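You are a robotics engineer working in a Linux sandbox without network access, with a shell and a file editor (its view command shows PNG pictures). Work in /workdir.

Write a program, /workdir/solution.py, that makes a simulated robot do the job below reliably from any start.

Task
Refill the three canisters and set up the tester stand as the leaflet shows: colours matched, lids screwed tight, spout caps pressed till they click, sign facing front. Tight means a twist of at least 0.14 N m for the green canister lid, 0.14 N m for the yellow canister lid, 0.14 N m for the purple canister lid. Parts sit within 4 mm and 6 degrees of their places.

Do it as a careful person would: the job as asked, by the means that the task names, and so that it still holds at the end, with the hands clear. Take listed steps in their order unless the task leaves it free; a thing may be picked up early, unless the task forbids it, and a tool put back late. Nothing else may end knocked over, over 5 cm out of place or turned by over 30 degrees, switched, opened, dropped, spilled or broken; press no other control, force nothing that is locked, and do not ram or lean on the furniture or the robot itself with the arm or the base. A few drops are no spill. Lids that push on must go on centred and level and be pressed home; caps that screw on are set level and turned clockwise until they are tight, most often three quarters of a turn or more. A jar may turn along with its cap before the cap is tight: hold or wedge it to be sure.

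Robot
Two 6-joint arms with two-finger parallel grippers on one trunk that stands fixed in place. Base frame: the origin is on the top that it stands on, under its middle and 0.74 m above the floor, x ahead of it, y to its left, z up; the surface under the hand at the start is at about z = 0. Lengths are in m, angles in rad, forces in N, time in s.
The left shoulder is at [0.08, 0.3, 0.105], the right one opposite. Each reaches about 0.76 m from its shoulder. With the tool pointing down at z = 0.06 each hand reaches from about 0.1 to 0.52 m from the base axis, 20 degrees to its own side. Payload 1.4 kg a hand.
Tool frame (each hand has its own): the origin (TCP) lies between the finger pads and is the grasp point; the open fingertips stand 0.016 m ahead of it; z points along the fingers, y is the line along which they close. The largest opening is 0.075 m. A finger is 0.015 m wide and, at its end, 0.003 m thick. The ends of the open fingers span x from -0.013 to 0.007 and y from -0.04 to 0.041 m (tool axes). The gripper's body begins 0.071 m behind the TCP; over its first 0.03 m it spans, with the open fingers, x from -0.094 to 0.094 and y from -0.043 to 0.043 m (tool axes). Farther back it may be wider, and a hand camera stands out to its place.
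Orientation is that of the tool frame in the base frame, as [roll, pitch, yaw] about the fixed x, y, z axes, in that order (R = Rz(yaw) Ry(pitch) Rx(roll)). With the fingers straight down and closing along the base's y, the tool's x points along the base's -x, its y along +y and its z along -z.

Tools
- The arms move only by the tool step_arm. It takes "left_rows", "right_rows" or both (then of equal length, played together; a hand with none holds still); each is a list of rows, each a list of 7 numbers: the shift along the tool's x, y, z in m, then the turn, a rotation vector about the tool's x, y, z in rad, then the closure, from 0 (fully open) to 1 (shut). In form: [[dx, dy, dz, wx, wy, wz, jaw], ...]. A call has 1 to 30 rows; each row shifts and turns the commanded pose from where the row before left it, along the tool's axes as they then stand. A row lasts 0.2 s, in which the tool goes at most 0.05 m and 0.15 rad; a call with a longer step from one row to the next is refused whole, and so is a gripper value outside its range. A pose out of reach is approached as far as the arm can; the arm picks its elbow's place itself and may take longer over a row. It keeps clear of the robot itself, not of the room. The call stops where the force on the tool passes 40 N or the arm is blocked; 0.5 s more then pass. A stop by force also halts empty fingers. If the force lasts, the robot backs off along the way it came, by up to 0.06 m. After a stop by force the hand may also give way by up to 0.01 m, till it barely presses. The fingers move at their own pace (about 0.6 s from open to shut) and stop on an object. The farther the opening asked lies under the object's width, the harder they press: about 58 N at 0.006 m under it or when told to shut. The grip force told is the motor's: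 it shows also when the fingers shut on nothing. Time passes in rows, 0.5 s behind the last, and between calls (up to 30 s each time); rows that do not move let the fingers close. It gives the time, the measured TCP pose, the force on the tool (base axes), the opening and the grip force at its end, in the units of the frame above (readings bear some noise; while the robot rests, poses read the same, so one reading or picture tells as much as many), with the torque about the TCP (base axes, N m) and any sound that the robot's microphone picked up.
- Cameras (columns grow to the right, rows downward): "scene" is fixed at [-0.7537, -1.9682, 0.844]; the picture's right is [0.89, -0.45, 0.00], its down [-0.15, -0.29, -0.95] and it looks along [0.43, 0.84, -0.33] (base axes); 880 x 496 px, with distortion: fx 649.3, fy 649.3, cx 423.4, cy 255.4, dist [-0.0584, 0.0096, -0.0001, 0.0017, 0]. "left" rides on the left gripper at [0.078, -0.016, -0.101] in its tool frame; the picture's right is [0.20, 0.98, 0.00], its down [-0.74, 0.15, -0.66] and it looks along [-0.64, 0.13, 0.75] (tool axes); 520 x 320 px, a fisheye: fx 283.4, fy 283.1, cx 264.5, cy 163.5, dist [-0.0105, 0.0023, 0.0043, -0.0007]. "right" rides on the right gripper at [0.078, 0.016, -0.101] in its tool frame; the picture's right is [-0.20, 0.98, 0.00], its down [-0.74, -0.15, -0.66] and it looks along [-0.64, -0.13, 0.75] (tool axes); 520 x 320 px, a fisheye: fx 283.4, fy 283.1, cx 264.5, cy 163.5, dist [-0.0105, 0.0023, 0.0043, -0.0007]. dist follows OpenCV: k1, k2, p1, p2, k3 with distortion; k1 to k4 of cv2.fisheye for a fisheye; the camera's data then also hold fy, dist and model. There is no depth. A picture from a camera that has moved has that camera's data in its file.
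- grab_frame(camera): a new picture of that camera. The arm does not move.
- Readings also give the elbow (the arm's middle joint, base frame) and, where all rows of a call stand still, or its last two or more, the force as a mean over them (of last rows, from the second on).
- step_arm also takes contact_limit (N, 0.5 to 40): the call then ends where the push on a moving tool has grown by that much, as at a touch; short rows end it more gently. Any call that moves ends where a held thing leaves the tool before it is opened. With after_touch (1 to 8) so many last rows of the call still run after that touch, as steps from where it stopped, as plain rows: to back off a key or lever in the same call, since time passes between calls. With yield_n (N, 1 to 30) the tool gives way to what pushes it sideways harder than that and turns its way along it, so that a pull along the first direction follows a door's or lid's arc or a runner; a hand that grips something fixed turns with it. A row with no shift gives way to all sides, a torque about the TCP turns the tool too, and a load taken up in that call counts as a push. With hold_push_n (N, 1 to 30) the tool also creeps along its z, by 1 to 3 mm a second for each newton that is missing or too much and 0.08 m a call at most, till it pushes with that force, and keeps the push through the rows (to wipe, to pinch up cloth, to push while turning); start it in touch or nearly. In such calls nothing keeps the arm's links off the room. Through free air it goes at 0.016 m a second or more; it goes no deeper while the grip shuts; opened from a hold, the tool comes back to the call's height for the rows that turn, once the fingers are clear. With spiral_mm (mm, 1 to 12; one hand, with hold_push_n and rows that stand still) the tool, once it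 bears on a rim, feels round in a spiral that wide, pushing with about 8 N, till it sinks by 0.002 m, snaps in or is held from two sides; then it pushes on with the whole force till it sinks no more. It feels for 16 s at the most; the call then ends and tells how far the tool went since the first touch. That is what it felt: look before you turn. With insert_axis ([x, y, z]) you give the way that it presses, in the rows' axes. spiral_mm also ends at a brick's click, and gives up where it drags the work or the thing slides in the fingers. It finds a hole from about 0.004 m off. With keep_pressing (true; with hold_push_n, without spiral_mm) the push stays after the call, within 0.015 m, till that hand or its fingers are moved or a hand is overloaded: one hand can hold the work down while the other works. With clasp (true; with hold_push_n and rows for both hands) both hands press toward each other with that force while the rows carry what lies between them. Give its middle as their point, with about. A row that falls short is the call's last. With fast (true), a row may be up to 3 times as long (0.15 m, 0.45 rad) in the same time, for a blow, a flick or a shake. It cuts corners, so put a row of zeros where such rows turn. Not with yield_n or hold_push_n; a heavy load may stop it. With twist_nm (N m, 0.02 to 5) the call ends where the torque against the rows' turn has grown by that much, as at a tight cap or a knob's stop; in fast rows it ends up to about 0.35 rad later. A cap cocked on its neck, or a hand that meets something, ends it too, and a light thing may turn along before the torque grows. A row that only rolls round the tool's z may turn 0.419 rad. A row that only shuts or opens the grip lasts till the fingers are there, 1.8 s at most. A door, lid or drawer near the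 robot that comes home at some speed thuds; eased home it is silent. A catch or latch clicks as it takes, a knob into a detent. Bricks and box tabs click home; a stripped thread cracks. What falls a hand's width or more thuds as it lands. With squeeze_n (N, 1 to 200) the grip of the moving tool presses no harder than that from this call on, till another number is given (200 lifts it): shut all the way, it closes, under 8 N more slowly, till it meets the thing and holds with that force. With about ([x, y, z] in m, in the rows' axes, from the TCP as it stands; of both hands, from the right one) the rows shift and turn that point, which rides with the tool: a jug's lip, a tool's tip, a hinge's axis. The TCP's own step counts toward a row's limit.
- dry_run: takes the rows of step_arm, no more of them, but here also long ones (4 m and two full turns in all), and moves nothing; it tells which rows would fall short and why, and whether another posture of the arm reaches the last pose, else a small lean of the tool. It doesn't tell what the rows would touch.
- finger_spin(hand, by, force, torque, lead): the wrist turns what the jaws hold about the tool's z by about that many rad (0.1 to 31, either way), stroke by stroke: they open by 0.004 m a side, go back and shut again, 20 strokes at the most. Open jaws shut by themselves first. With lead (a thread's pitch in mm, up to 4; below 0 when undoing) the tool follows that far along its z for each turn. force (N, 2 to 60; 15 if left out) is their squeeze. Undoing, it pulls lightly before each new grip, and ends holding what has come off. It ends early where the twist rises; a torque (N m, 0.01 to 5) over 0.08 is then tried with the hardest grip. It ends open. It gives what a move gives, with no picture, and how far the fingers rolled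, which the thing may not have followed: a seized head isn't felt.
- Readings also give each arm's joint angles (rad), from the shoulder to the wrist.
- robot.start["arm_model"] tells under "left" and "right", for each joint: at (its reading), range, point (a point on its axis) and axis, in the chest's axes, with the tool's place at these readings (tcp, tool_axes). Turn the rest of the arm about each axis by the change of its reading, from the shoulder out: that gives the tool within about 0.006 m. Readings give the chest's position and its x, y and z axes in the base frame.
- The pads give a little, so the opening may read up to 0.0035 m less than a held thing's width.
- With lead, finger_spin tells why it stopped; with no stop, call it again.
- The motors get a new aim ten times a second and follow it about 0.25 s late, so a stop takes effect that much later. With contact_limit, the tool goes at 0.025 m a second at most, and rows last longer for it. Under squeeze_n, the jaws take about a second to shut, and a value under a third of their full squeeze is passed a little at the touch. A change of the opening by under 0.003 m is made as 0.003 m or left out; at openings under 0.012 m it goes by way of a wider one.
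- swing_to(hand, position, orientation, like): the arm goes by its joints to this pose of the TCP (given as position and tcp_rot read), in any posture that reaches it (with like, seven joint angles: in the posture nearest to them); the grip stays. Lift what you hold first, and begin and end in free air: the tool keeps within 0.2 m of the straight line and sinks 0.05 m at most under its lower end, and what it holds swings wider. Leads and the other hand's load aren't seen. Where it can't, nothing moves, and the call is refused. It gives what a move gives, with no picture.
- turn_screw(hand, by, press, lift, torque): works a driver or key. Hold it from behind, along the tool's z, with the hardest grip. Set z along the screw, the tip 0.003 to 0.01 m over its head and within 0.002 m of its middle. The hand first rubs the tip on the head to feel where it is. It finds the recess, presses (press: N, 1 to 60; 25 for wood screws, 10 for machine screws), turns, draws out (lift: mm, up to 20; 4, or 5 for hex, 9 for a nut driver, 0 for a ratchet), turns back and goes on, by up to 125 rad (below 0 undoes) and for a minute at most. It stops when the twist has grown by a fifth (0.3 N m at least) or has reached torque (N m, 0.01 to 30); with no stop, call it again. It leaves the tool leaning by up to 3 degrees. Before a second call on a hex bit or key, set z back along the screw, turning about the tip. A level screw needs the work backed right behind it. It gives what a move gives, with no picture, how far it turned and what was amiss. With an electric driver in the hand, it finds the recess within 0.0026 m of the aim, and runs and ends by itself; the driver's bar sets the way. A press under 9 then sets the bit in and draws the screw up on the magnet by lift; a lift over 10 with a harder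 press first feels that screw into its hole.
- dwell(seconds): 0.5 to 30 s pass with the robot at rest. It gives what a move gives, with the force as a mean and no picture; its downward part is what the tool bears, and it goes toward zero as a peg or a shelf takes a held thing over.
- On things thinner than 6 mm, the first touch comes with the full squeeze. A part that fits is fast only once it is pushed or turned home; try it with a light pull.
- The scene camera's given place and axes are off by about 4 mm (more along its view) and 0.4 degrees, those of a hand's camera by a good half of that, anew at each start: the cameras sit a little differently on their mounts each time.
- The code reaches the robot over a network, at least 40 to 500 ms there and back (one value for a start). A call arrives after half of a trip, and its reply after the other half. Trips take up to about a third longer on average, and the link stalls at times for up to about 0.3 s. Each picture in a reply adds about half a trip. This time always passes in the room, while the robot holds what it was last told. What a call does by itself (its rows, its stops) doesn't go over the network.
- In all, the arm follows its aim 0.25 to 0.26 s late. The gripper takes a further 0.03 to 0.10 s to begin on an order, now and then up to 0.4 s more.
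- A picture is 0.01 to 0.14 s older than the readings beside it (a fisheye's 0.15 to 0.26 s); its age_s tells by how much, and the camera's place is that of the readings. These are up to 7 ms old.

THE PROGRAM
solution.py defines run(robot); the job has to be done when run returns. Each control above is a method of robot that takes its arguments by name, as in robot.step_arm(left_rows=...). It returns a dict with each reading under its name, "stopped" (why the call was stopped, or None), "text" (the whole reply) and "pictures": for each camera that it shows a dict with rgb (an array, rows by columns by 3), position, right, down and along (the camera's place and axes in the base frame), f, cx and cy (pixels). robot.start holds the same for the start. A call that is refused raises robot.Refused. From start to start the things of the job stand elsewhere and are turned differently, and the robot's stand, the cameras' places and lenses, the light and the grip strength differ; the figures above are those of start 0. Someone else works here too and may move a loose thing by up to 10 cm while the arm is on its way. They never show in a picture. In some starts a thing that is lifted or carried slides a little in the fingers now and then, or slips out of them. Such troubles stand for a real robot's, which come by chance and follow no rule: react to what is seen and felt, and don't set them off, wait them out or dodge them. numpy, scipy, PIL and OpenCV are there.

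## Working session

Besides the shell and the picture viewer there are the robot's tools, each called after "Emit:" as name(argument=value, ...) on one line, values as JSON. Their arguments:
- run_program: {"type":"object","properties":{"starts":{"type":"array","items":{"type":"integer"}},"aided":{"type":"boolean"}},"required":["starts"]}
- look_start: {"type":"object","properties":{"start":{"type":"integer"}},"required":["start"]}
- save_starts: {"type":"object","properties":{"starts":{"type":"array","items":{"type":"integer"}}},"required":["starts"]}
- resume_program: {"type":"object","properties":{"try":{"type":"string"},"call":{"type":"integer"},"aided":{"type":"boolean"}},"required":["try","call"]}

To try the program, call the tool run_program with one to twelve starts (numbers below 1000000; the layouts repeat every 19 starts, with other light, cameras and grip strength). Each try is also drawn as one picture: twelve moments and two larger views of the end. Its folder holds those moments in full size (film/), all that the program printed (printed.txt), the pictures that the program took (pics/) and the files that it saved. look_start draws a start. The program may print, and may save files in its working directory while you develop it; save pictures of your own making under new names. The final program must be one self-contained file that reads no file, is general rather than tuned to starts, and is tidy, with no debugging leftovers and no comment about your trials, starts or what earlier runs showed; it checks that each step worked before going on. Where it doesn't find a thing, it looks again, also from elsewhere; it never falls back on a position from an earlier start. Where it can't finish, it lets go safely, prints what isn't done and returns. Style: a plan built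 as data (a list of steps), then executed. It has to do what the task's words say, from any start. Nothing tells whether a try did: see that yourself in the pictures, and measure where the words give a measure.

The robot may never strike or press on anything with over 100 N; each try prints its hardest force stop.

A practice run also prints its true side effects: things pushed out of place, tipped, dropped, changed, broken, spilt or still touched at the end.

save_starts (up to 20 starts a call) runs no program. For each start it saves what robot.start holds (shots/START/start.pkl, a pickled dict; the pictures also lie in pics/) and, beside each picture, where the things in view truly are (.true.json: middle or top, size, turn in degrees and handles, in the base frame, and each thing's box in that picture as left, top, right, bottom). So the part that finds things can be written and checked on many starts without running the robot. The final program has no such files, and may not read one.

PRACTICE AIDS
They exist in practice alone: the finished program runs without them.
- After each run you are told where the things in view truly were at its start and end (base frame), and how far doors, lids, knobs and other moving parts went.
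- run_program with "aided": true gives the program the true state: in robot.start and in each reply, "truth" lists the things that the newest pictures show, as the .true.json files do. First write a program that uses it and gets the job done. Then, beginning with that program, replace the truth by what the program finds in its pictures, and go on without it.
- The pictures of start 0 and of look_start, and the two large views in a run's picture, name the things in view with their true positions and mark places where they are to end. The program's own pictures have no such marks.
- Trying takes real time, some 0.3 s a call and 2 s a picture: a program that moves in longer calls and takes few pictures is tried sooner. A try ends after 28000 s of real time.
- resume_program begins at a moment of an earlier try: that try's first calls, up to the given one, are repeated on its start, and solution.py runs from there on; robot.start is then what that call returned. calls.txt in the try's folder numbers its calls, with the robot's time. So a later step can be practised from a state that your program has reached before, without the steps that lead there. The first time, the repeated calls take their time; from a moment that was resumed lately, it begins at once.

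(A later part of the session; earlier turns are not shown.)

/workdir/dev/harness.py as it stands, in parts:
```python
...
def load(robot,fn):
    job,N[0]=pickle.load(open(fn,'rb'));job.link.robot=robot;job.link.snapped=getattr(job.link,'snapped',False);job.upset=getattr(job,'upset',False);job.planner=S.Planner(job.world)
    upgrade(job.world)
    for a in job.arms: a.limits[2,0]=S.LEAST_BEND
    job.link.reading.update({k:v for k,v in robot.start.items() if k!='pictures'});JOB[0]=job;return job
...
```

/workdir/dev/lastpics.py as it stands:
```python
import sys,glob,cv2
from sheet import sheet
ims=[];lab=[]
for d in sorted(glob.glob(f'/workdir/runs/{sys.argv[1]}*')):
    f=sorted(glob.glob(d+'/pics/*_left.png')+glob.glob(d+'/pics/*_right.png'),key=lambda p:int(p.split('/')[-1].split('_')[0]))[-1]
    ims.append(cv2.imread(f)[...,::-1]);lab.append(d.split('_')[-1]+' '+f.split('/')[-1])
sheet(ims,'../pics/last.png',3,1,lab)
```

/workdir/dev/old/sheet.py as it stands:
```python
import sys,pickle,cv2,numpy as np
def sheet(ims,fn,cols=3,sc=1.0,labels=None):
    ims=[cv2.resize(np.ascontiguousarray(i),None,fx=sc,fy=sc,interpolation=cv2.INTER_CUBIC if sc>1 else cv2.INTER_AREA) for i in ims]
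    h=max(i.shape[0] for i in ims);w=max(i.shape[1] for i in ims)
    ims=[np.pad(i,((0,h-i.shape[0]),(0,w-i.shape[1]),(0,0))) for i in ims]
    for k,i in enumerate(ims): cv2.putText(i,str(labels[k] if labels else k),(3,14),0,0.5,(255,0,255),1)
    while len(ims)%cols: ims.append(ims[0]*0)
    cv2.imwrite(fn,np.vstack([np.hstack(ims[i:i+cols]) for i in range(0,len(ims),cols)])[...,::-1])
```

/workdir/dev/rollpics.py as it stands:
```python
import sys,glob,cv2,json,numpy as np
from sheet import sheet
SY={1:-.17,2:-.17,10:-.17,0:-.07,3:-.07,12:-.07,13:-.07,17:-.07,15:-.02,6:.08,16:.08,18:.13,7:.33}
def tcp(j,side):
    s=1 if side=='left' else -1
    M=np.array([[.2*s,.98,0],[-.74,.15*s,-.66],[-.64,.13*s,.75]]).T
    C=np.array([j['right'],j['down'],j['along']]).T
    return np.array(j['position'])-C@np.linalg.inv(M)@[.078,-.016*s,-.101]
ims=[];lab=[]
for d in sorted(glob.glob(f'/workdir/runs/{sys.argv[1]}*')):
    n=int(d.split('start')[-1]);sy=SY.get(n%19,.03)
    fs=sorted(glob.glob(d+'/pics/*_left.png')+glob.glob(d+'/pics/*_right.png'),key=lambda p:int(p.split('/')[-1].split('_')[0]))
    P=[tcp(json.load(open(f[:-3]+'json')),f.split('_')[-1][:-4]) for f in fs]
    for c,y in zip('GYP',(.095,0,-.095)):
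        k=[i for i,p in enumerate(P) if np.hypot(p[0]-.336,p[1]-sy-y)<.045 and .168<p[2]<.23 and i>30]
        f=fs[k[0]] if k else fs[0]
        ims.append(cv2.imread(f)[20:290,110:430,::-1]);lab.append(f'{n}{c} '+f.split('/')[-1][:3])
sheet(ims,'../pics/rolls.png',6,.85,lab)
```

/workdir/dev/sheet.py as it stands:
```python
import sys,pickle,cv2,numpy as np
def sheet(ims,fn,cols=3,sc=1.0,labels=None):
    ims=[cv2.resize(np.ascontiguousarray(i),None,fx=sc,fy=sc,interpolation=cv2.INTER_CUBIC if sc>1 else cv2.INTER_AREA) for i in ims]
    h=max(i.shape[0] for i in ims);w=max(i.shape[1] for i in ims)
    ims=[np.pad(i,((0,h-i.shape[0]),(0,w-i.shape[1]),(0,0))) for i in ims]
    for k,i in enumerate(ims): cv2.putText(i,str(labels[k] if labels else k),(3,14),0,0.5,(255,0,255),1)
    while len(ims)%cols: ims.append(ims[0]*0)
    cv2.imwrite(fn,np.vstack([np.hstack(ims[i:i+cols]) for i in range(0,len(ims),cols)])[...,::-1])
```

Emit:
run_program(starts=[119,120,121,122,123,124,125,145,146,134,132,131])

```text
start 119: the program ran to its end; ended at 703 s after 534 calls; force stops 0; side effects: none; picture: runs/060_start119/film.png
truly, at the start (base frame, m): green wipes canister middle [0.415, 0.334, 0.05], turned -91.0 degrees; green banded wipes roll middle [0.168, -0.121, 0.051], turned -60.0 degrees; yellow wipes canister middle [0.414, 0.424, 0.05], turned -52.0 degrees; yellow banded wipes roll middle [0.426, 0.036, 0.051], turned 80.0 degrees; purple wipes canister middle [0.452, 0.18, 0.05], turned -180.0 degrees; purple banded wipes roll middle [0.401, -0.269, 0.051], turned 162.0 degrees; tester sign middle [0.167, 0.059, 0.028], turned -100.0 degrees; green canister lid middle [0.305, 0.476, 0.012], turned -97.0 degrees; green spout cap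 middle [0.376, -0.166, 0.007], turned -164.0 degrees; yellow canister lid middle [0.207, 0.222, 0.012], turned -72.0 degrees; yellow spout cap middle [0.296, -0.166, 0.007], turned -12.0 degrees; purple canister lid middle [0.325, 0.333, 0.012], turned -84.0 degrees; purple spout cap middle [0.332, -0.317, 0.007], turned -108.0 degrees; black end cap middle [0.315, -0.525, 0.009], turned -98.0 degrees; tester stand leaflet middle [0.589, -0.08, 0.133], turned -91.0 degrees; slotted block middle [0.167, 0.059, 0.008], turned -100.0 degrees
truly, at the end (base frame, m): green wipes canister middle [0.335, 0.126, 0.056], turned 22.0 degrees; yellow wipes canister middle [0.336, 0.031, 0.056], turned 73.0 degrees; purple wipes canister middle [0.336, -0.064, 0.056], turned -40.0 degrees; tester sign middle [0.27, 0.029, 0.029], turned -90.0 degrees; green canister lid middle [0.335, 0.126, 0.104], turned -49.0 degrees; green spout cap middle [0.335, 0.126, 0.117], turned 106.0 degrees; yellow canister lid middle [0.336, 0.031, 0.104], turned -143.0 degrees; yellow spout cap middle [0.336, 0.031, 0.117], turned 17.0 degrees; purple canister lid middle [0.336, -0.064, 0.104], turned 56.0 degrees; purple spout cap middle [0.336, -0.064, 0.117], turned -76.0 degrees; black end cap middle [0.315, -0.525, 0.009], turned -98.0 degrees

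start 120: the program ran to its end; ended at 892 s after 564 calls; force stops 0; side effects: none; picture: runs/060_start120/film.png
truly, at the start (base frame, m): green wipes canister middle [0.531, 0.343, 0.05], turned -74.0 degrees; green banded wipes roll middle [0.5, -0.331, 0.051], turned 117.0 degrees; yellow wipes canister middle [0.408, 0.517, 0.05], turned 124.0 degrees; yellow banded wipes roll middle [0.344, -0.207, 0.051], turned 96.0 degrees; purple wipes canister middle [0.399, 0.294, 0.05], turned 7.0 degrees; purple banded wipes roll middle [0.145, 0.005, 0.051], turned -149.0 degrees; tester sign middle [0.184, 0.157, 0.028], turned -74.0 degrees; green canister lid middle [0.196, 0.453, 0.012], turned -121.0 degrees; green spout cap middle [0.215, -0.107, 0.007], turned 130.0 degrees; yellow canister lid middle [0.285, 0.288, 0.012], turned -96.0 degrees; yellow spout cap middle [0.352, -0.135, 0.007], turned -176.0 degrees; purple canister lid middle [0.306, 0.412, 0.012], turned -100.0 degrees; purple spout cap middle [0.319, -0.308, 0.007], turned -120.0 degrees; black end cap middle [0.315, -0.475, 0.009], turned -98.0 degrees; slotted block middle [0.184, 0.157, 0.008], turned -74.0 degrees; blue label back middle [0.355, -0.575, 0.009], turned -86.0 degrees
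truly, at the end (base frame, m): green wipes canister middle [0.336, 0.174, 0.056], turned 34.0 degrees; yellow wipes canister middle [0.335, 0.081, 0.056], turned -157.0 degrees; purple wipes canister middle [0.337, -0.014, 0.056], turned 174.0 degrees; tester sign middle [0.27, 0.079, 0.029], turned -90.0 degrees; green canister lid middle [0.336, 0.174, 0.104], turned -89.0 degrees; green spout cap middle [0.336, 0.174, 0.117], turned -140.0 degrees; yellow canister lid middle [0.335, 0.081, 0.104], turned 159.0 degrees; yellow spout cap middle [0.335, 0.081, 0.117], turned -166.0 degrees; purple canister lid middle [0.337, -0.014, 0.104], turned -52.0 degrees; purple spout cap middle [0.337, -0.014, 0.117], turned -178.0 degrees; black end cap middle [0.315, -0.475, 0.009], turned -98.0 degrees; slotted block middle [0.183, 0.156, 0.008], turned -75.0 degrees

start 121: the program ran to its end; ended at 1015 s after 637 calls; force stops 0; side effects: none; picture: runs/060_start121/film.png
truly, at the start (base frame, m): green wipes canister middle [0.41, 0.639, 0.05], turned -96.0 degrees; green banded wipes roll middle [0.096, 0.089, 0.051], turned -128.0 degrees; yellow wipes canister middle [0.404, 0.751, 0.05], turned -71.0 degrees; yellow banded wipes roll middle [0.224, 0.005, 0.051], turned 129.0 degrees; purple wipes canister middle [0.377, 0.539, 0.05], turned -89.0 degrees; purple banded wipes roll middle [0.183, 0.202, 0.051], turned 102.0 degrees; tester sign middle [0.2, 0.429, 0.028], turned -89.0 degrees; green canister lid middle [0.27, 0.738, 0.012], turned -104.0 degrees; green spout cap middle [0.293, 0.141, 0.007], turned -116.0 degrees; yellow canister lid middle [0.285, 0.526, 0.012], turned -83.0 degrees; yellow spout cap middle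 [0.382, 0.125, 0.007], turned -40.0 degrees; purple canister lid middle [0.259, 0.628, 0.012], turned -158.0 degrees; purple spout cap middle [0.173, -0.137, 0.007], turned 13.0 degrees; blue label back middle [0.355, -0.325, 0.009], turned -86.0 degrees; pink label back middle [0.44, -0.325, 0.009], turned -96.0 degrees; black end cap middle [0.315, -0.225, 0.009], turned -98.0 degrees
truly, at the end (base frame, m): green wipes canister middle [0.336, 0.424, 0.056], turned 8.0 degrees; yellow wipes canister middle [0.335, 0.33, 0.056], turned 21.0 degrees; purple wipes canister middle [0.336, 0.235, 0.056], turned 68.0 degrees; tester sign middle [0.27, 0.33, 0.029], turned -90.0 degrees; green canister lid middle [0.336, 0.424, 0.104], turned -102.0 degrees; green spout cap middle [0.336, 0.424, 0.117], turned 50.0 degrees; yellow canister lid middle [0.335, 0.33, 0.104], turned -21.0 degrees; yellow spout cap middle [0.335, 0.33, 0.117], turned 65.0 degrees; purple canister lid middle [0.336, 0.235, 0.104], turned 148.0 degrees; purple spout cap middle [0.336, 0.235, 0.117], turned 31.0 degrees; blue label back middle [0.355, -0.325, 0.009], turned -86.0 degrees; orange label back middle [0.27, -0.325, 0.009], turned -87.0 degrees; black end cap middle [0.315, -0.225, 0.009], turned -98.0 degrees; pink label back middle [0.44, -0.325, 0.009], turned -96.0 degrees; slotted block middle [0.2, 0.429, 0.008], turned -88.0 degrees; tester stand leaflet middle [0.597, 0.406, 0.133], turned -95.0 degrees
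Mishap: the left arm was stopped in row 2 (left hand): the held thing left the tool; the commanded pose is now the measured one

start 122: the program ran to its end; ended at 777 s after 579 calls; force stops 0; side effects: none; picture: runs/060_start122/film.png
truly, at the start (base frame, m): green wipes canister middle [0.488, 0.295, 0.05], turned -89.0 degrees; green banded wipes roll middle [0.468, -0.355, 0.051], turned -46.0 degrees; yellow wipes canister middle [0.485, 0.416, 0.05], turned 148.0 degrees; yellow banded wipes roll middle [0.373, -0.414, 0.051], turned 120.0 degrees; purple wipes canister middle [0.371, 0.273, 0.05], turned -13.0 degrees; purple banded wipes roll middle [0.284, -0.442, 0.051], turned -86.0 degrees; tester sign middle [0.182, 0.106, 0.028], turned -52.0 degrees; green canister lid middle [0.278, 0.418, 0.012], turned -84.0 degrees; green spout cap middle [0.23, -0.116, 0.007], turned 105.0 degrees; yellow canister lid middle [0.171, 0.235, 0.012], turned -121.0 degrees; yellow spout cap middle [0.132, -0.16, 0.007], turned 72.0 degrees; purple canister lid middle [0.262, 0.29, 0.012], turned -93.0 degrees; purple spout cap middle [0.393, -0.283, 0.007], turned -103.0 degrees; black end cap middle [0.315, -0.525, 0.009], turned -98.0 degrees; slotted block middle [0.182, 0.106, 0.008], turned -52.0 degrees; tester stand leaflet middle [0.585, -0.027, 0.133], turned -102.0 degrees
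truly, at the end (base frame, m): green wipes canister middle [0.337, 0.125, 0.056], turned 65.0 degrees; yellow wipes canister middle [0.337, 0.03, 0.056], turned -120.0 degrees; purple wipes canister middle [0.337, -0.065, 0.056], turned 77.0 degrees; tester sign middle [0.27, 0.031, 0.029], turned -90.0 degrees; green canister lid middle [0.337, 0.125, 0.104], turned -50.0 degrees; green spout cap middle [0.337, 0.125, 0.117], turned 133.0 degrees; yellow canister lid middle [0.337, 0.03, 0.104], turned -125.0 degrees; yellow spout cap middle [0.337, 0.03, 0.117], turned 173.0 degrees; purple canister lid middle [0.337, -0.065, 0.104], turned 100.0 degrees; purple spout cap middle [0.337, -0.065, 0.117], turned -180.0 degrees; black end cap middle [0.315, -0.525, 0.009], turned -98.0 degrees
Mishap: the yellow canister is not where it was

start 123: the program ran to its end; ended at 719 s after 539 calls; force stops 0; side effects: none; picture: runs/060_start123/film.png
truly, at the start (base frame, m): green wipes canister middle [0.383, 0.354, 0.05], turned -72.0 degrees; green banded wipes roll middle [0.422, -0.21, 0.051], turned 92.0 degrees; yellow wipes canister middle [0.409, 0.438, 0.05], turned -94.0 degrees; yellow banded wipes roll middle [0.435, -0.122, 0.051], turned 45.0 degrees; purple wipes canister middle [0.432, 0.267, 0.05], turned 106.0 degrees; purple banded wipes roll middle [0.2, -0.113, 0.051], turned -146.0 degrees; tester sign middle [0.172, 0.062, 0.028], turned -101.0 degrees; green canister lid middle [0.314, 0.466, 0.012], turned 31.0 degrees; green spout cap middle [0.352, -0.17, 0.007], turned -63.0 degrees; yellow canister lid middle [0.287, 0.241, 0.012], turned -103.0 degrees; yellow spout cap middle [0.236, -0.189, 0.007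], turned 13.0 degrees; purple canister lid middle [0.161, 0.266, 0.012], turned -77.0 degrees; purple spout cap middle [0.2, -0.385, 0.007], turned -174.0 degrees; black end cap middle [0.315, -0.525, 0.009], turned -98.0 degrees; tester stand leaflet middle [0.6, 0.047, 0.133], turned -90.0 degrees; slotted block middle [0.172, 0.062, 0.008], turned -101.0 degrees
truly, at the end (base frame, m): green wipes canister middle [0.336, 0.126, 0.056], turned 35.0 degrees; yellow wipes canister middle [0.337, 0.03, 0.056], turned 119.0 degrees; purple wipes canister middle [0.335, -0.065, 0.056], turned -165.0 degrees; purple banded wipes roll middle [0.337, -0.065, 0.061], turned -28.0 degrees; tester sign middle [0.27, 0.031, 0.029], turned -90.0 degrees; green canister lid middle [0.336, 0.126, 0.104], turned 154.0 degrees; green spout cap middle [0.336, 0.126, 0.117], turned 145.0 degrees; yellow canister lid middle [0.337, 0.03, 0.104], turned 20.0 degrees; yellow spout cap middle [0.337, 0.03, 0.117], turned 42.0 degrees; purple canister lid middle [0.335, -0.065, 0.104], turned -1.0 degrees; purple spout cap middle [0.335, -0.065, 0.117], turned 37.0 degrees; black end cap middle [0.315, -0.525, 0.009], turned -98.0 degrees

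start 124: the program ran to its end; ended at 738 s after 517 calls; force stops 0; side effects: none; picture: runs/060_start124/film.png
truly, at the start (base frame, m): green wipes canister middle [0.398, 0.127, 0.05], turned -106.0 degrees; green banded wipes roll middle [0.394, -0.399, 0.051], turned 179.0 degrees; yellow wipes canister middle [0.499, 0.116, 0.05], turned -38.0 degrees; yellow banded wipes roll middle [0.45, -0.071, 0.051], turned -100.0 degrees; purple wipes canister middle [0.453, 0.026, 0.05], turned 2.0 degrees; purple banded wipes roll middle [0.12, -0.473, 0.051], turned -148.0 degrees; tester sign middle [0.18, -0.1, 0.028], turned -93.0 degrees; green spout cap middle [0.227, -0.354, 0.007], turned -56.0 degrees; yellow canister lid middle [0.36, 0.035, 0.012], turned -108.0 degrees; yellow spout cap middle [0.318, -0.45, 0.007], turned 135.0 degrees; purple canister lid middle [0.298, 0.159, 0.012], turned -68.0 degrees; purple spout cap middle [0.402, -0.555, 0.007], turned -152.0 degrees; tester stand leaflet middle [0.625, -0.153, 0.133], turned -88.0 degrees; slotted block middle [0.18, -0.1, 0.008], turned -93.0 degrees
truly, at the end (base frame, m): green wipes canister middle [0.336, -0.076, 0.056], turned 13.0 degrees; green banded wipes roll middle [0.336, -0.076, 0.061], turned 14.0 degrees; yellow wipes canister middle [0.336, -0.171, 0.056], turned 100.0 degrees; yellow banded wipes roll middle [0.336, -0.17, 0.061], turned 34.0 degrees; purple wipes canister middle [0.335, -0.265, 0.056], turned 142.0 degrees; purple banded wipes roll middle [0.335, -0.266, 0.061], turned 78.0 degrees; tester sign middle [0.27, -0.169, 0.029], turned -90.0 degrees; green canister lid middle [0.336, -0.076, 0.104], turned 60.0 degrees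; green spout cap middle [0.336, -0.076, 0.117], turned 125.0 degrees; yellow canister lid middle [0.336, -0.171, 0.104], turned -121.0 degrees; yellow spout cap middle [0.336, -0.171, 0.117], turned -105.0 degrees; purple canister lid middle [0.335, -0.265, 0.104], turned -95.0 degrees; purple spout cap middle [0.335, -0.265, 0.117], turned -109.0 degrees
Mishap: the green cap is not where it was

start 125: the program ran to its end; ended at 955 s after 544 calls; force stops 0; side effects: none; picture: runs/060_start125/film.png
truly, at the start (base frame, m): green wipes canister middle [0.386, 0.323, 0.05], turned -83.0 degrees; green banded wipes roll middle [0.156, -0.168, 0.051], turned -38.0 degrees; yellow wipes canister middle [0.483, 0.381, 0.05], turned 178.0 degrees; yellow banded wipes roll middle [0.436, 0.065, 0.051], turned -158.0 degrees; purple wipes canister middle [0.447, 0.195, 0.05], turned -18.0 degrees; purple banded wipes roll middle [0.443, -0.192, 0.051], turned 142.0 degrees; tester sign middle [0.187, 0.106, 0.028], turned -87.0 degrees; green canister lid middle [0.203, 0.41, 0.012], turned 0.0 degrees; green spout cap middle [0.342, -0.201, 0.007], turned -65.0 degrees; yellow canister lid middle [0.273, 0.244, 0.012], turned -78.0 degrees; yellow spout cap middle [0.21, -0.279, 0.007], turned 48.0 degrees; purple canister lid middle [0.292, 0.338, 0.012], turned -72.0 degrees; purple spout cap middle [0.323, -0.333, 0.007], turned -117.0 degrees; black end cap middle [0.315, -0.525, 0.009], turned -98.0 degrees; slotted block middle [0.187, 0.106, 0.008], turned -87.0 degrees; tester stand leaflet middle [0.614, 0.068, 0.133], turned -89.0 degrees
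truly, at the end (base frame, m): green wipes canister middle [0.335, 0.126, 0.056], turned 71.0 degrees; yellow wipes canister middle [0.336, 0.03, 0.056], turned -76.0 degrees; purple wipes canister middle [0.336, -0.064, 0.056], turned 104.0 degrees; tester sign middle [0.27, 0.03, 0.029], turned -90.0 degrees; green canister lid middle [0.335, 0.126, 0.104], turned -71.0 degrees; green spout cap middle [0.335, 0.126, 0.117], turned 169.0 degrees; yellow canister lid middle [0.336, 0.03, 0.104], turned -63.0 degrees; yellow spout cap middle [0.336, 0.03, 0.117], turned 123.0 degrees; purple canister lid middle [0.336, -0.064, 0.104], turned 21.0 degrees; purple spout cap middle [0.336, -0.064, 0.117], turned 33.0 degrees; black end cap middle [0.315, -0.525, 0.009], turned -98.0 degrees

start 145: the program ran to its end; ended at 741 s after 545 calls; force stops 0; side effects: none; picture: runs/060_start145/film.png
truly, at the start (base frame, m): green wipes canister middle [0.514, 0.208, 0.05], turned -106.0 degrees; green banded wipes roll middle [0.426, -0.232, 0.051], turned -23.0 degrees; yellow wipes canister middle [0.482, 0.325, 0.05], turned -16.0 degrees; yellow banded wipes roll middle [0.504, -0.48, 0.051], turned -25.0 degrees; purple wipes canister middle [0.423, 0.177, 0.05], turned 20.0 degrees; purple banded wipes roll middle [0.09, -0.101, 0.051], turned 166.0 degrees; tester sign middle [0.19, -0.12, 0.028], turned -119.0 degrees; green canister lid middle [0.181, 0.33, 0.012], turned -179.0 degrees; green spout cap middle [0.318, -0.249, 0.007], turned -148.0 degrees; yellow canister lid middle [0.182, 0.134, 0.012], turned -55.0 degrees; yellow spout cap middle [0.183, -0.221, 0.007], turned 90.0 degrees; purple canister lid middle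 [0.321, 0.151, 0.012], turned -129.0 degrees; purple spout cap middle [0.128, -0.498, 0.007], turned -91.0 degrees; tester stand leaflet middle [0.571, -0.131, 0.133], turned -90.0 degrees; slotted block middle [0.19, -0.12, 0.008], turned -119.0 degrees; black end cap middle [0.315, -0.625, 0.009], turned -98.0 degrees
truly, at the end (base frame, m): green wipes canister middle [0.336, 0.024, 0.056], turned -1.0 degrees; yellow wipes canister middle [0.336, -0.071, 0.056], turned 77.0 degrees; purple wipes canister middle [0.336, -0.166, 0.056], turned 111.0 degrees; tester sign middle [0.27, -0.07, 0.029], turned -90.0 degrees; green canister lid middle [0.336, 0.024, 0.104], turned -91.0 degrees; green spout cap middle [0.336, 0.024, 0.117], turned 106.0 degrees; yellow canister lid middle [0.336, -0.071, 0.104], turned -39.0 degrees; yellow spout cap middle [0.336, -0.071, 0.117], turned -122.0 degrees; purple canister lid middle [0.336, -0.166, 0.104], turned -140.0 degrees; purple spout cap middle [0.336, -0.166, 0.117], turned 13.0 degrees; tester stand leaflet middle [0.571, -0.131, 0.133], turned -90.0 degrees; slotted block middle [0.189, -0.119, 0.008], turned -120.0 degrees
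Mishap: the green lid is not where it was
Mishap: the green lid is not where it was

start 146: the program ran to its end; ended at 766 s after 576 calls; force stops 0; side effects: none; picture: runs/060_start146/film.png
truly, at the start (base frame, m): green wipes canister middle [0.462, 0.223, 0.05], turned -102.0 degrees; green banded wipes roll middle [0.438, -0.188, 0.051], turned 77.0 degrees; yellow wipes canister middle [0.523, 0.312, 0.05], turned -48.0 degrees; yellow banded wipes roll middle [0.444, -0.027, 0.051], turned 95.0 degrees; purple wipes canister middle [0.415, 0.126, 0.05], turned -91.0 degrees; tester sign middle [0.163, -0.07, 0.028], turned -99.0 degrees; green canister lid middle [0.164, 0.283, 0.012], turned -77.0 degrees; green spout cap middle [0.265, -0.27, 0.007], turned -13.0 degrees; yellow canister lid middle [0.328, 0.153, 0.012], turned -8.0 degrees; yellow spout cap middle [0.395, -0.419, 0.007], turned 69.0 degrees; purple canister lid middle [0.183, 0.12, 0.012], turned -82.0 degrees; purple spout cap middle [0.249, -0.437, 0.007], turned 50.0 degrees; tester stand leaflet middle [0.606, -0.142, 0.133], turned -94.0 degrees; slotted block middle [0.163, -0.07, 0.008], turned -99.0 degrees; black end cap middle [0.315, -0.625, 0.009], turned -98.0 degrees; blue label back middle [0.355, -0.725, 0.009], turned -86.0 degrees
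truly, at the end (base frame, m): green wipes canister middle [0.337, 0.026, 0.056], turned 3.0 degrees; yellow wipes canister middle [0.337, -0.07, 0.056], turned 30.0 degrees; yellow banded wipes roll middle [0.336, -0.072, 0.061], turned -114.0 degrees; purple wipes canister middle [0.337, -0.166, 0.056], turned -1.0 degrees; tester sign middle [0.27, -0.069, 0.029], turned -90.0 degrees; green canister lid middle [0.337, 0.026, 0.104], turned 30.0 degrees; green spout cap middle [0.337, 0.026, 0.117], turned 167.0 degrees; yellow canister lid middle [0.337, -0.07, 0.104], turned -35.0 degrees; yellow spout cap middle [0.337, -0.07, 0.117], turned 129.0 degrees; purple canister lid middle [0.337, -0.166, 0.104], turned 54.0 degrees; purple spout cap middle [0.337, -0.166, 0.117], turned 37.0 degrees
Mishap: the yellow canister is not where it was
Mishap: the right arm was stopped in row 2 (right hand): the held thing left the tool; the commanded pose is now the measured one
Mishap: the yellow roll is not where it was
Mishap: the yellow cap has slipped

start 134: the program ran to its end; ended at 840 s after 545 calls; force stops 0; side effects: none; picture: runs/060_start134/film.png
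truly, at the start (base frame, m): green wipes canister middle [0.412, 0.124, 0.05], turned -91.0 degrees; green banded wipes roll middle [0.178, -0.292, 0.051], turned -179.0 degrees; yellow wipes canister middle [0.524, 0.185, 0.05], turned -21.0 degrees; yellow banded wipes roll middle [0.125, -0.513, 0.051], turned 76.0 degrees; purple wipes canister middle [0.451, -0.006, 0.05], turned -18.0 degrees; purple banded wipes roll middle [0.454, -0.195, 0.051], turned 5.0 degrees; tester sign middle [0.194, -0.14, 0.028], turned -61.0 degrees; green canister lid middle [0.289, 0.242, 0.012], turned -122.0 degrees; green spout cap middle [0.298, -0.401, 0.007], turned -70.0 degrees; yellow canister lid middle [0.207, -0.004, 0.012], turned -119.0 degrees; yellow spout cap middle [0.184, -0.44, 0.007], turned -109.0 degrees; purple canister lid middle [0.29, 0.15, 0.012], turned -88.0 degrees; purple spout cap middle [0.38, -0.505, 0.007], turned -7.0 degrees; slotted block middle [0.194, -0.14, 0.008], turned -61.0 degrees; tester stand leaflet middle [0.625, -0.104, 0.133], turned -91.0 degrees
truly, at the end (base frame, m): green wipes canister middle [0.336, -0.075, 0.056], turned 15.0 degrees; green banded wipes roll middle [0.336, -0.074, 0.061], turned 38.0 degrees; yellow wipes canister middle [0.336, -0.169, 0.056], turned 70.0 degrees; purple wipes canister middle [0.336, -0.264, 0.056], turned 123.0 degrees; tester sign middle [0.269, -0.17, 0.029], turned -90.0 degrees; green canister lid middle [0.336, -0.075, 0.104], turned -105.0 degrees; green spout cap middle [0.336, -0.075, 0.117], turned -17.0 degrees; yellow canister lid middle [0.336, -0.169, 0.104], turned 2.0 degrees; yellow spout cap middle [0.336, -0.169, 0.117], turned 68.0 degrees; purple canister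 lid middle [0.336, -0.264, 0.104], turned 42.0 degrees; purple spout cap middle [0.336, -0.264, 0.117], turned 82.0 degrees
Mishap: the yellow cap is not where it was

start 132: the program ran to its end; ended at 747 s after 572 calls; force stops 0; side effects: none; picture: runs/060_start132/film.png
truly, at the start (base frame, m): green wipes canister middle [0.404, 0.44, 0.05], turned -96.0 degrees; green banded wipes roll middle [0.271, -0.239, 0.051], turned -6.0 degrees; yellow wipes canister middle [0.514, 0.537, 0.05], turned -68.0 degrees; yellow banded wipes roll middle [0.459, -0.138, 0.051], turned -140.0 degrees; purple wipes canister middle [0.388, 0.333, 0.05], turned -25.0 degrees; purple banded wipes roll middle [0.104, -0.08, 0.051], turned 108.0 degrees; tester sign middle [0.214, 0.056, 0.028], turned -98.0 degrees; green canister lid middle [0.243, 0.548, 0.012], turned -99.0 degrees; green spout cap middle [0.148, 0.005, 0.007], turned -54.0 degrees; yellow canister lid middle [0.175, 0.206, 0.012], turned -56.0 degrees; yellow spout cap middle [0.213, -0.129, 0.007], turned 154.0 degrees; purple canister lid middle [0.288, 0.428, 0.012], turned -13.0 degrees; purple spout cap middle [0.269, -0.31, 0.007], turned -15.0 degrees; tester stand leaflet middle [0.582, 0.242, 0.133], turned -81.0 degrees; black end cap middle [0.315, -0.425, 0.009], turned -98.0 degrees; blue label back middle [0.355, -0.525, 0.009], turned -86.0 degrees
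truly, at the end (base frame, m): green wipes canister middle [0.336, 0.226, 0.056], turned 56.0 degrees; yellow wipes canister middle [0.336, 0.131, 0.056], turned 114.0 degrees; purple wipes canister middle [0.336, 0.036, 0.056], turned 156.0 degrees; tester sign middle [0.27, 0.131, 0.029], turned -90.0 degrees; green canister lid middle [0.336, 0.226, 0.104], turned -22.0 degrees; green spout cap middle [0.336, 0.226, 0.117], turned 81.0 degrees; yellow canister lid middle [0.336, 0.131, 0.104], turned 95.0 degrees; yellow spout cap middle [0.336, 0.131, 0.117], turned -176.0 degrees; purple canister lid middle [0.336, 0.036, 0.104], turned 49.0 degrees; purple spout cap middle [0.336, 0.036, 0.117], turned 74.0 degrees; black end cap middle [0.315, -0.425, 0.009], turned -98.0 degrees; tester stand leaflet middle [0.582, 0.242, 0.133], turned -81.0 degrees; blue label back middle [0.355, -0.525, 0.009], turned -86.0 degrees; orange label back middle [0.27, -0.525, 0.009], turned -87.0 degrees

start 131: the program ran to its end; ended at 889 s after 537 calls; force stops 0; side effects: none; picture: runs/060_start131/film.png
truly, at the start (base frame, m): green wipes canister middle [0.51, 0.155, 0.05], turned -99.0 degrees; green banded wipes roll middle [0.086, -0.103, 0.051], turned -112.0 degrees; yellow wipes canister middle [0.389, 0.271, 0.05], turned -18.0 degrees; yellow banded wipes roll middle [0.523, -0.401, 0.051], turned 8.0 degrees; purple wipes canister middle [0.401, 0.157, 0.05], turned -18.0 degrees; purple banded wipes roll middle [0.455, -0.167, 0.051], turned -37.0 degrees; tester sign middle [0.183, -0.009, 0.028], turned -93.0 degrees; green canister lid middle [0.284, 0.321, 0.012], turned -81.0 degrees; green spout cap middle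 [0.22, -0.21, 0.007], turned -70.0 degrees; yellow canister lid middle [0.302, 0.128, 0.012], turned -83.0 degrees; yellow spout cap middle [0.398, -0.255, 0.007], turned 23.0 degrees; purple canister lid middle [0.276, 0.227, 0.012], turned -145.0 degrees; purple spout cap middle [0.194, -0.405, 0.007], turned -57.0 degrees; tester stand leaflet middle [0.62, -0.109, 0.133], turned -93.0 degrees; black end cap middle [0.315, -0.625, 0.009], turned -98.0 degrees; slotted block middle [0.183, -0.009, 0.008], turned -93.0 degrees
truly, at the end (base frame, m): green wipes canister middle [0.336, 0.025, 0.056], turned 24.0 degrees; yellow wipes canister middle [0.337, -0.071, 0.056], turned 66.0 degrees; purple wipes canister middle [0.336, -0.166, 0.056], turned 91.0 degrees; purple banded wipes roll middle [0.335, -0.165, 0.061], turned 133.0 degrees; tester sign middle [0.27, -0.07, 0.029], turned -90.0 degrees; green canister lid middle [0.336, 0.025, 0.104], turned -36.0 degrees; green spout cap middle [0.336, 0.025, 0.117], turned -56.0 degrees; yellow canister lid middle [0.337, -0.071, 0.104], turned 127.0 degrees; yellow spout cap middle [0.337, -0.071, 0.117], turned -9.0 degrees; purple canister lid middle [0.336, -0.166, 0.104], turned -95.0 degrees; purple spout cap middle [0.336, -0.166, 0.117], turned 2.0 degrees
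```

```bash
cd /workdir/dev && python rollpics.py 060 && python lastpics.py 060 && cat > trk.py <<'E'
import sys,glob,json,numpy as np
def tcp(j,side):
    s=1 if side=='left' else -1
    M=np.array([[.2*s,.98,0],[-.74,.15*s,-.66],[-.64,.13*s,.75]]).T
    C=np.array([j['right'],j['down'],j['along']]).T
    return np.array(j['position'])-C@np.linalg.inv(M)@[.078,-.016*s,-.101]
def track(d):
    fs=sorted(glob.glob(d+'/pics/*_left.png')+glob.glob(d+'/pics/*_right.png'),key=lambda p:int(p.split('/')[-1].split('_')[0]))
    return [(f,tcp(json.load(open(f[:-3]+'json')),f.split('_')[-1][:-4])) for f in fs]
if __name__=='__main__':
    for f,p in track('/workdir/runs/'+sys.argv[1]): print(f.split('/')[-1][:5],*(p*1e3).round().astype(int),end=' | ')
E
for s in 121 146; do echo "== $s"; grep -n -i -E "stopped|left the tool|thud|dwell" ../runs/060_start$s/calls.txt | cut -c1-200 | head -20; done; head -5 ../runs/060_start121/calls.txt
```

```text
== 121
233:233 483.9 s dwell
== 146
59:59 97.6 s dwell
135:135 188.2 s dwell
144:144 208.6 s dwell
488:488 668.0 s dwell
1 1.4 s step_arm
2 2.8 s step_arm
3 5.4 s step_arm
4 12.5 s step_arm
5 14.9 s step_arm
```

View /workdir/pics/rolls.png

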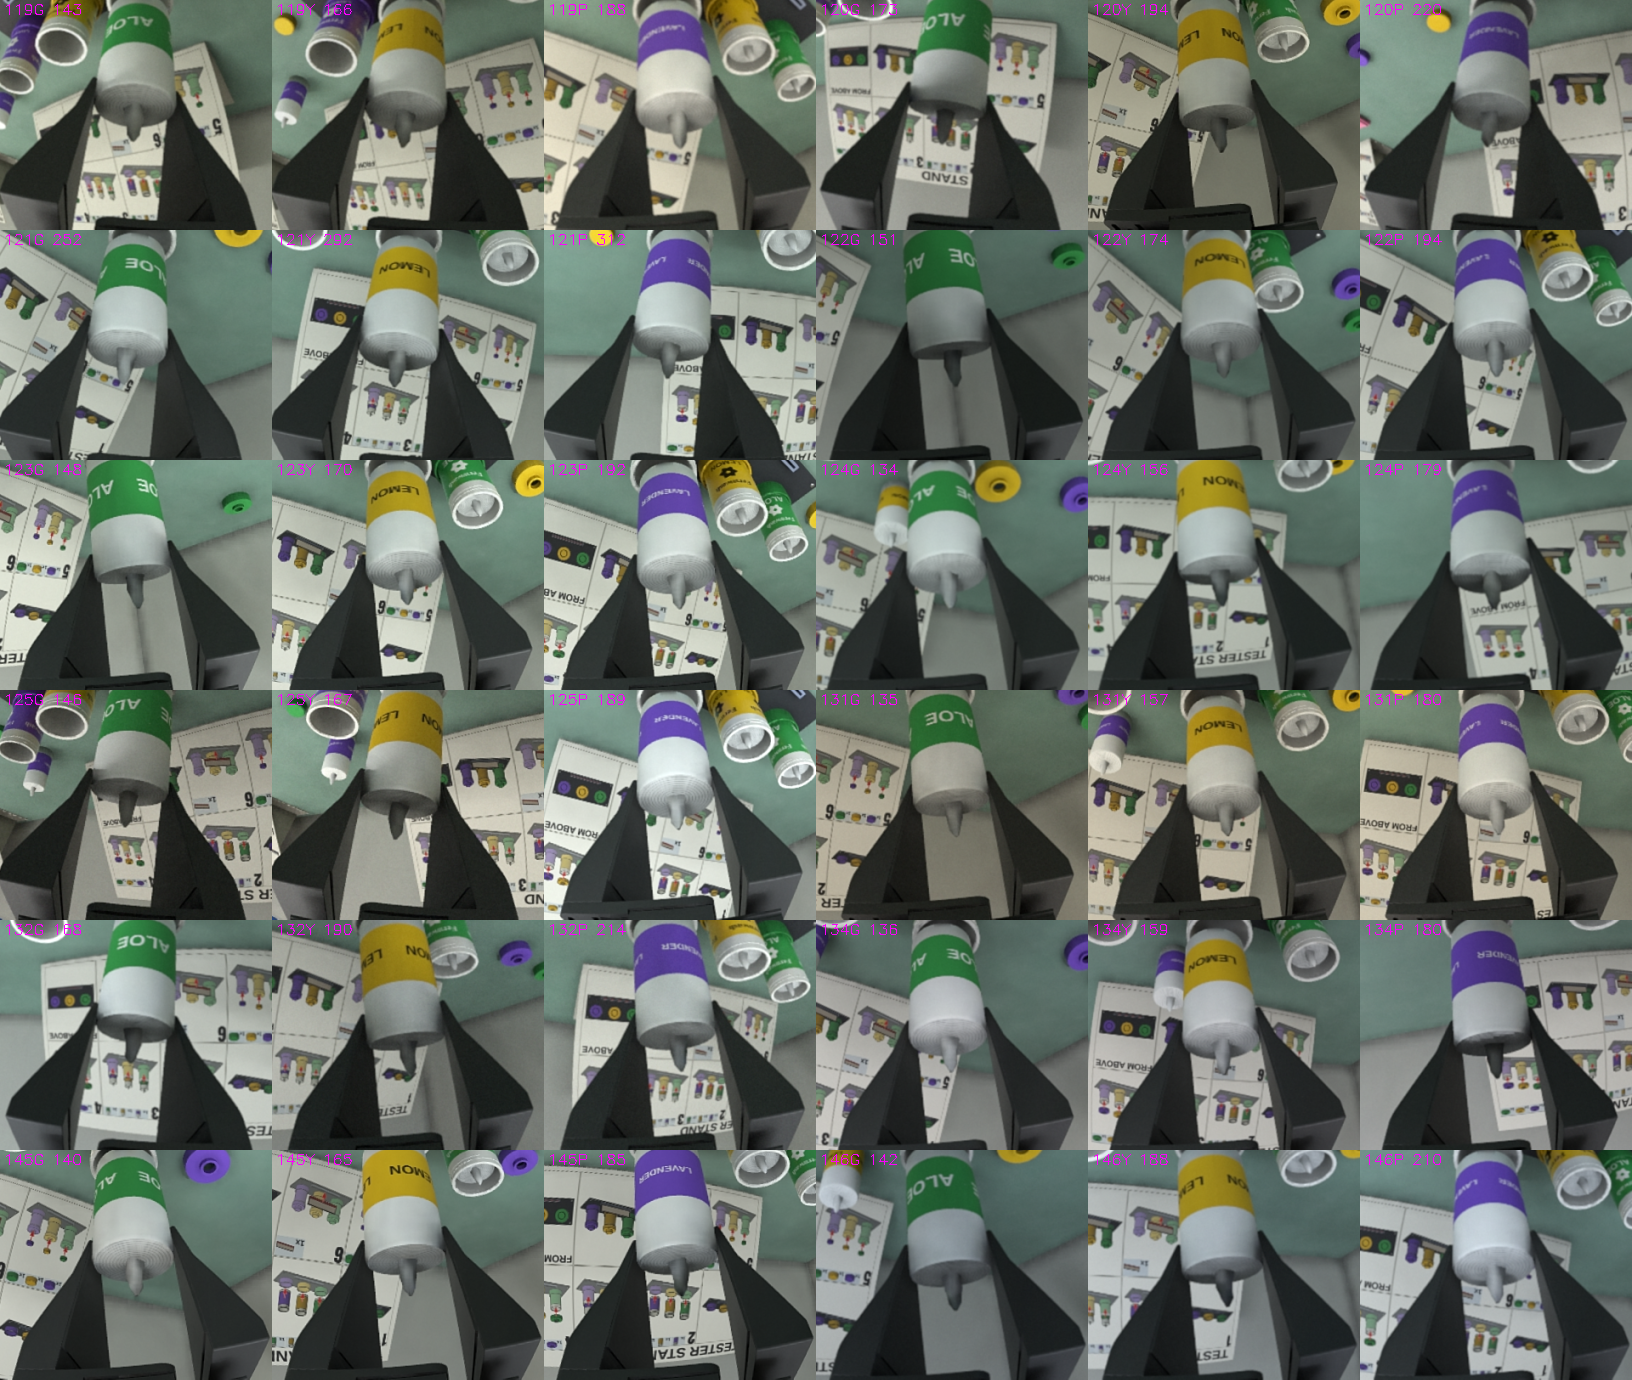

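View /workdir/pics/last.png

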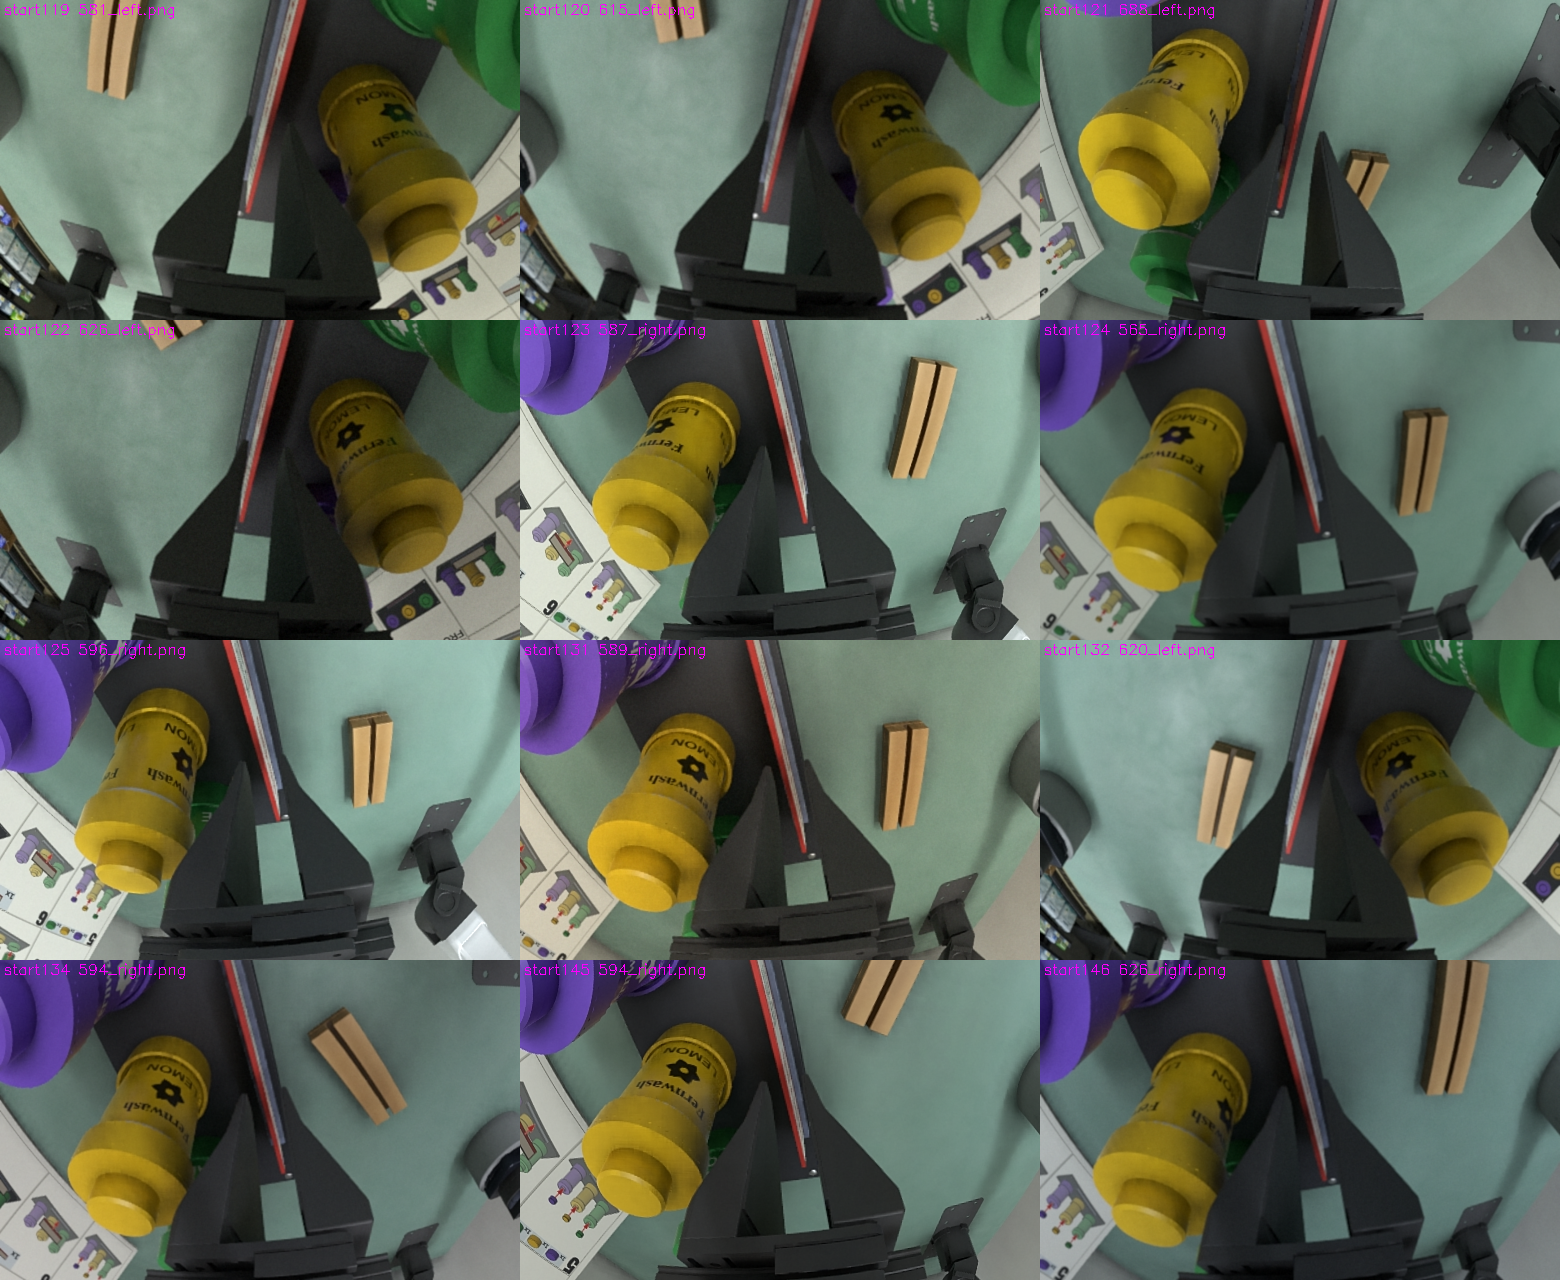

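```bash
cd /workdir/dev && cat > mis.py <<'E'
import sys,cv2,numpy as np
from trk import track
from sheet import sheet
ims=[];lab=[]
for s in sys.argv[2:]:
    d=f'/workdir/runs/{sys.argv[1]}_start{s}';T=[t for t in track(d) if not t[0].split('/')[-1].startswith('000')]
    calls=[l.split() for l in open(d+'/calls.txt')];g=0;mis=[l.strip() for l in open(d+'/printed.txt') if l.startswith('Mishap')]
    print(s,len(T),sum('grab_frame' in c for c in calls))
    for c in calls:
        if 'grab_frame' in c: g+=1
        if 'dwell' in c:
            print('  ',mis.pop(0)[:70],[(T[i][0].split('/')[-1][:5],(T[i][1]*1e3).round().astype(int).tolist()) for i in range(g-2,g+4)])
            for i in (g-1,g,g+1,g+2):
                ims.append(cv2.imread(T[i][0])[...,::-1]);lab.append(s+' '+T[i][0].split('/')[-1][:5]+(' before' if i<g else ''))
sheet(ims,'../pics/a.png',4,.8,lab)
E
python mis.py 060 121 146 && cp ../pics/a.png ../pics/b.png && python mis.py 060 122 124 134 145
```

```text
121 191 191
   Mishap: the left arm was stopped in row 2 (left hand): the held thing  [('263_l', [232, 20, 142]), ('266_l', [229, 13, 78]), ('278_r', [152, -71, 217]), ('281_l', [232, 14, 147]), ('284_l', [228, 13, 79]), ('290_l', [227, 15, 131])]
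146 155 155
   Mishap: the yellow canister is not where it was [('070_l', [337, 32, 132]), ('073_l', [522, 313, 137]), ('078_l', [515, 366, 146]), ('083_l', [502, 387, 78]), ('088_l', [503, 386, 145]), ('091_l', [337, -61, 125])]
   Mishap: the right arm was stopped in row 2 (right hand): the held thin [('153_r', [440, -26, 147]), ('157_r', [442, -29, 83]), ('166_r', [324, -172, 345]), ('170_l', [458, -13, 142]), ('177_r', [322, -174, 348]), ('179_r', [449, -31, 143])]
   Mishap: the yellow roll is not where it was [('166_r', [324, -172, 345]), ('170_l', [458, -13, 142]), ('177_r', [322, -174, 348]), ('179_r', [449, -31, 143]), ('183_r', [453, -26, 80]), ('186_r', [450, -29, 131])]
   Mishap: the yellow cap has slipped [('531_r', [393, -419, 65]), ('533_r', [392, -419, 19]), ('545_r', [338, -75, 151]), ('548_r', [336, -72, 140]), ('551_r', [337, -72, 131]), ('554_r', [336, -73, 160])]
122 158 158
   Mishap: the yellow canister is not where it was [('085_l', [330, 133, 123]), ('088_l', [480, 412, 142]), ('093_l', [534, 426, 138]), ('098_l', [532, 422, 66]), ('103_l', [534, 422, 140]), ('106_l', [336, 42, 127])]
124 144 144
   Mishap: the green cap is not where it was [('437_r', [223, -357, 61]), ('439_r', [221, -346, 18]), ('444_r', [203, -313, 57]), ('447_r', [202, -306, 16]), ('451_r', [200, -307, 50]), ('455_r', [338, -74, 146])]
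134 150 150
   Mishap: the yellow cap is not where it was [('494_r', [342, -77, 145]), ('499_r', [190, -434, 61]), ('504_r', [127, -462, 59]), ('507_r', [122, -464, 17]), ('511_r', [122, -458, 49]), ('513_r', [341, -176, 148])]
145 150 150
   Mishap: the green lid is not where it was [('194_r', [331, -160, 200]), ('197_l', [186, 329, 69]), ('202_l', [186, 268, 69]), ('207_l', [185, 233, 67]), ('211_l', [184, 232, 16]), ('214_l', [179, 233, 60])]
   Mishap: the green lid is not where it was [('197_l', [186, 329, 69]), ('202_l', [186, 268, 69]), ('207_l', [185, 233, 67]), ('211_l', [184, 232, 16]), ('214_l', [179, 233, 60]), ('217_l', [332, 22, 138])]
```

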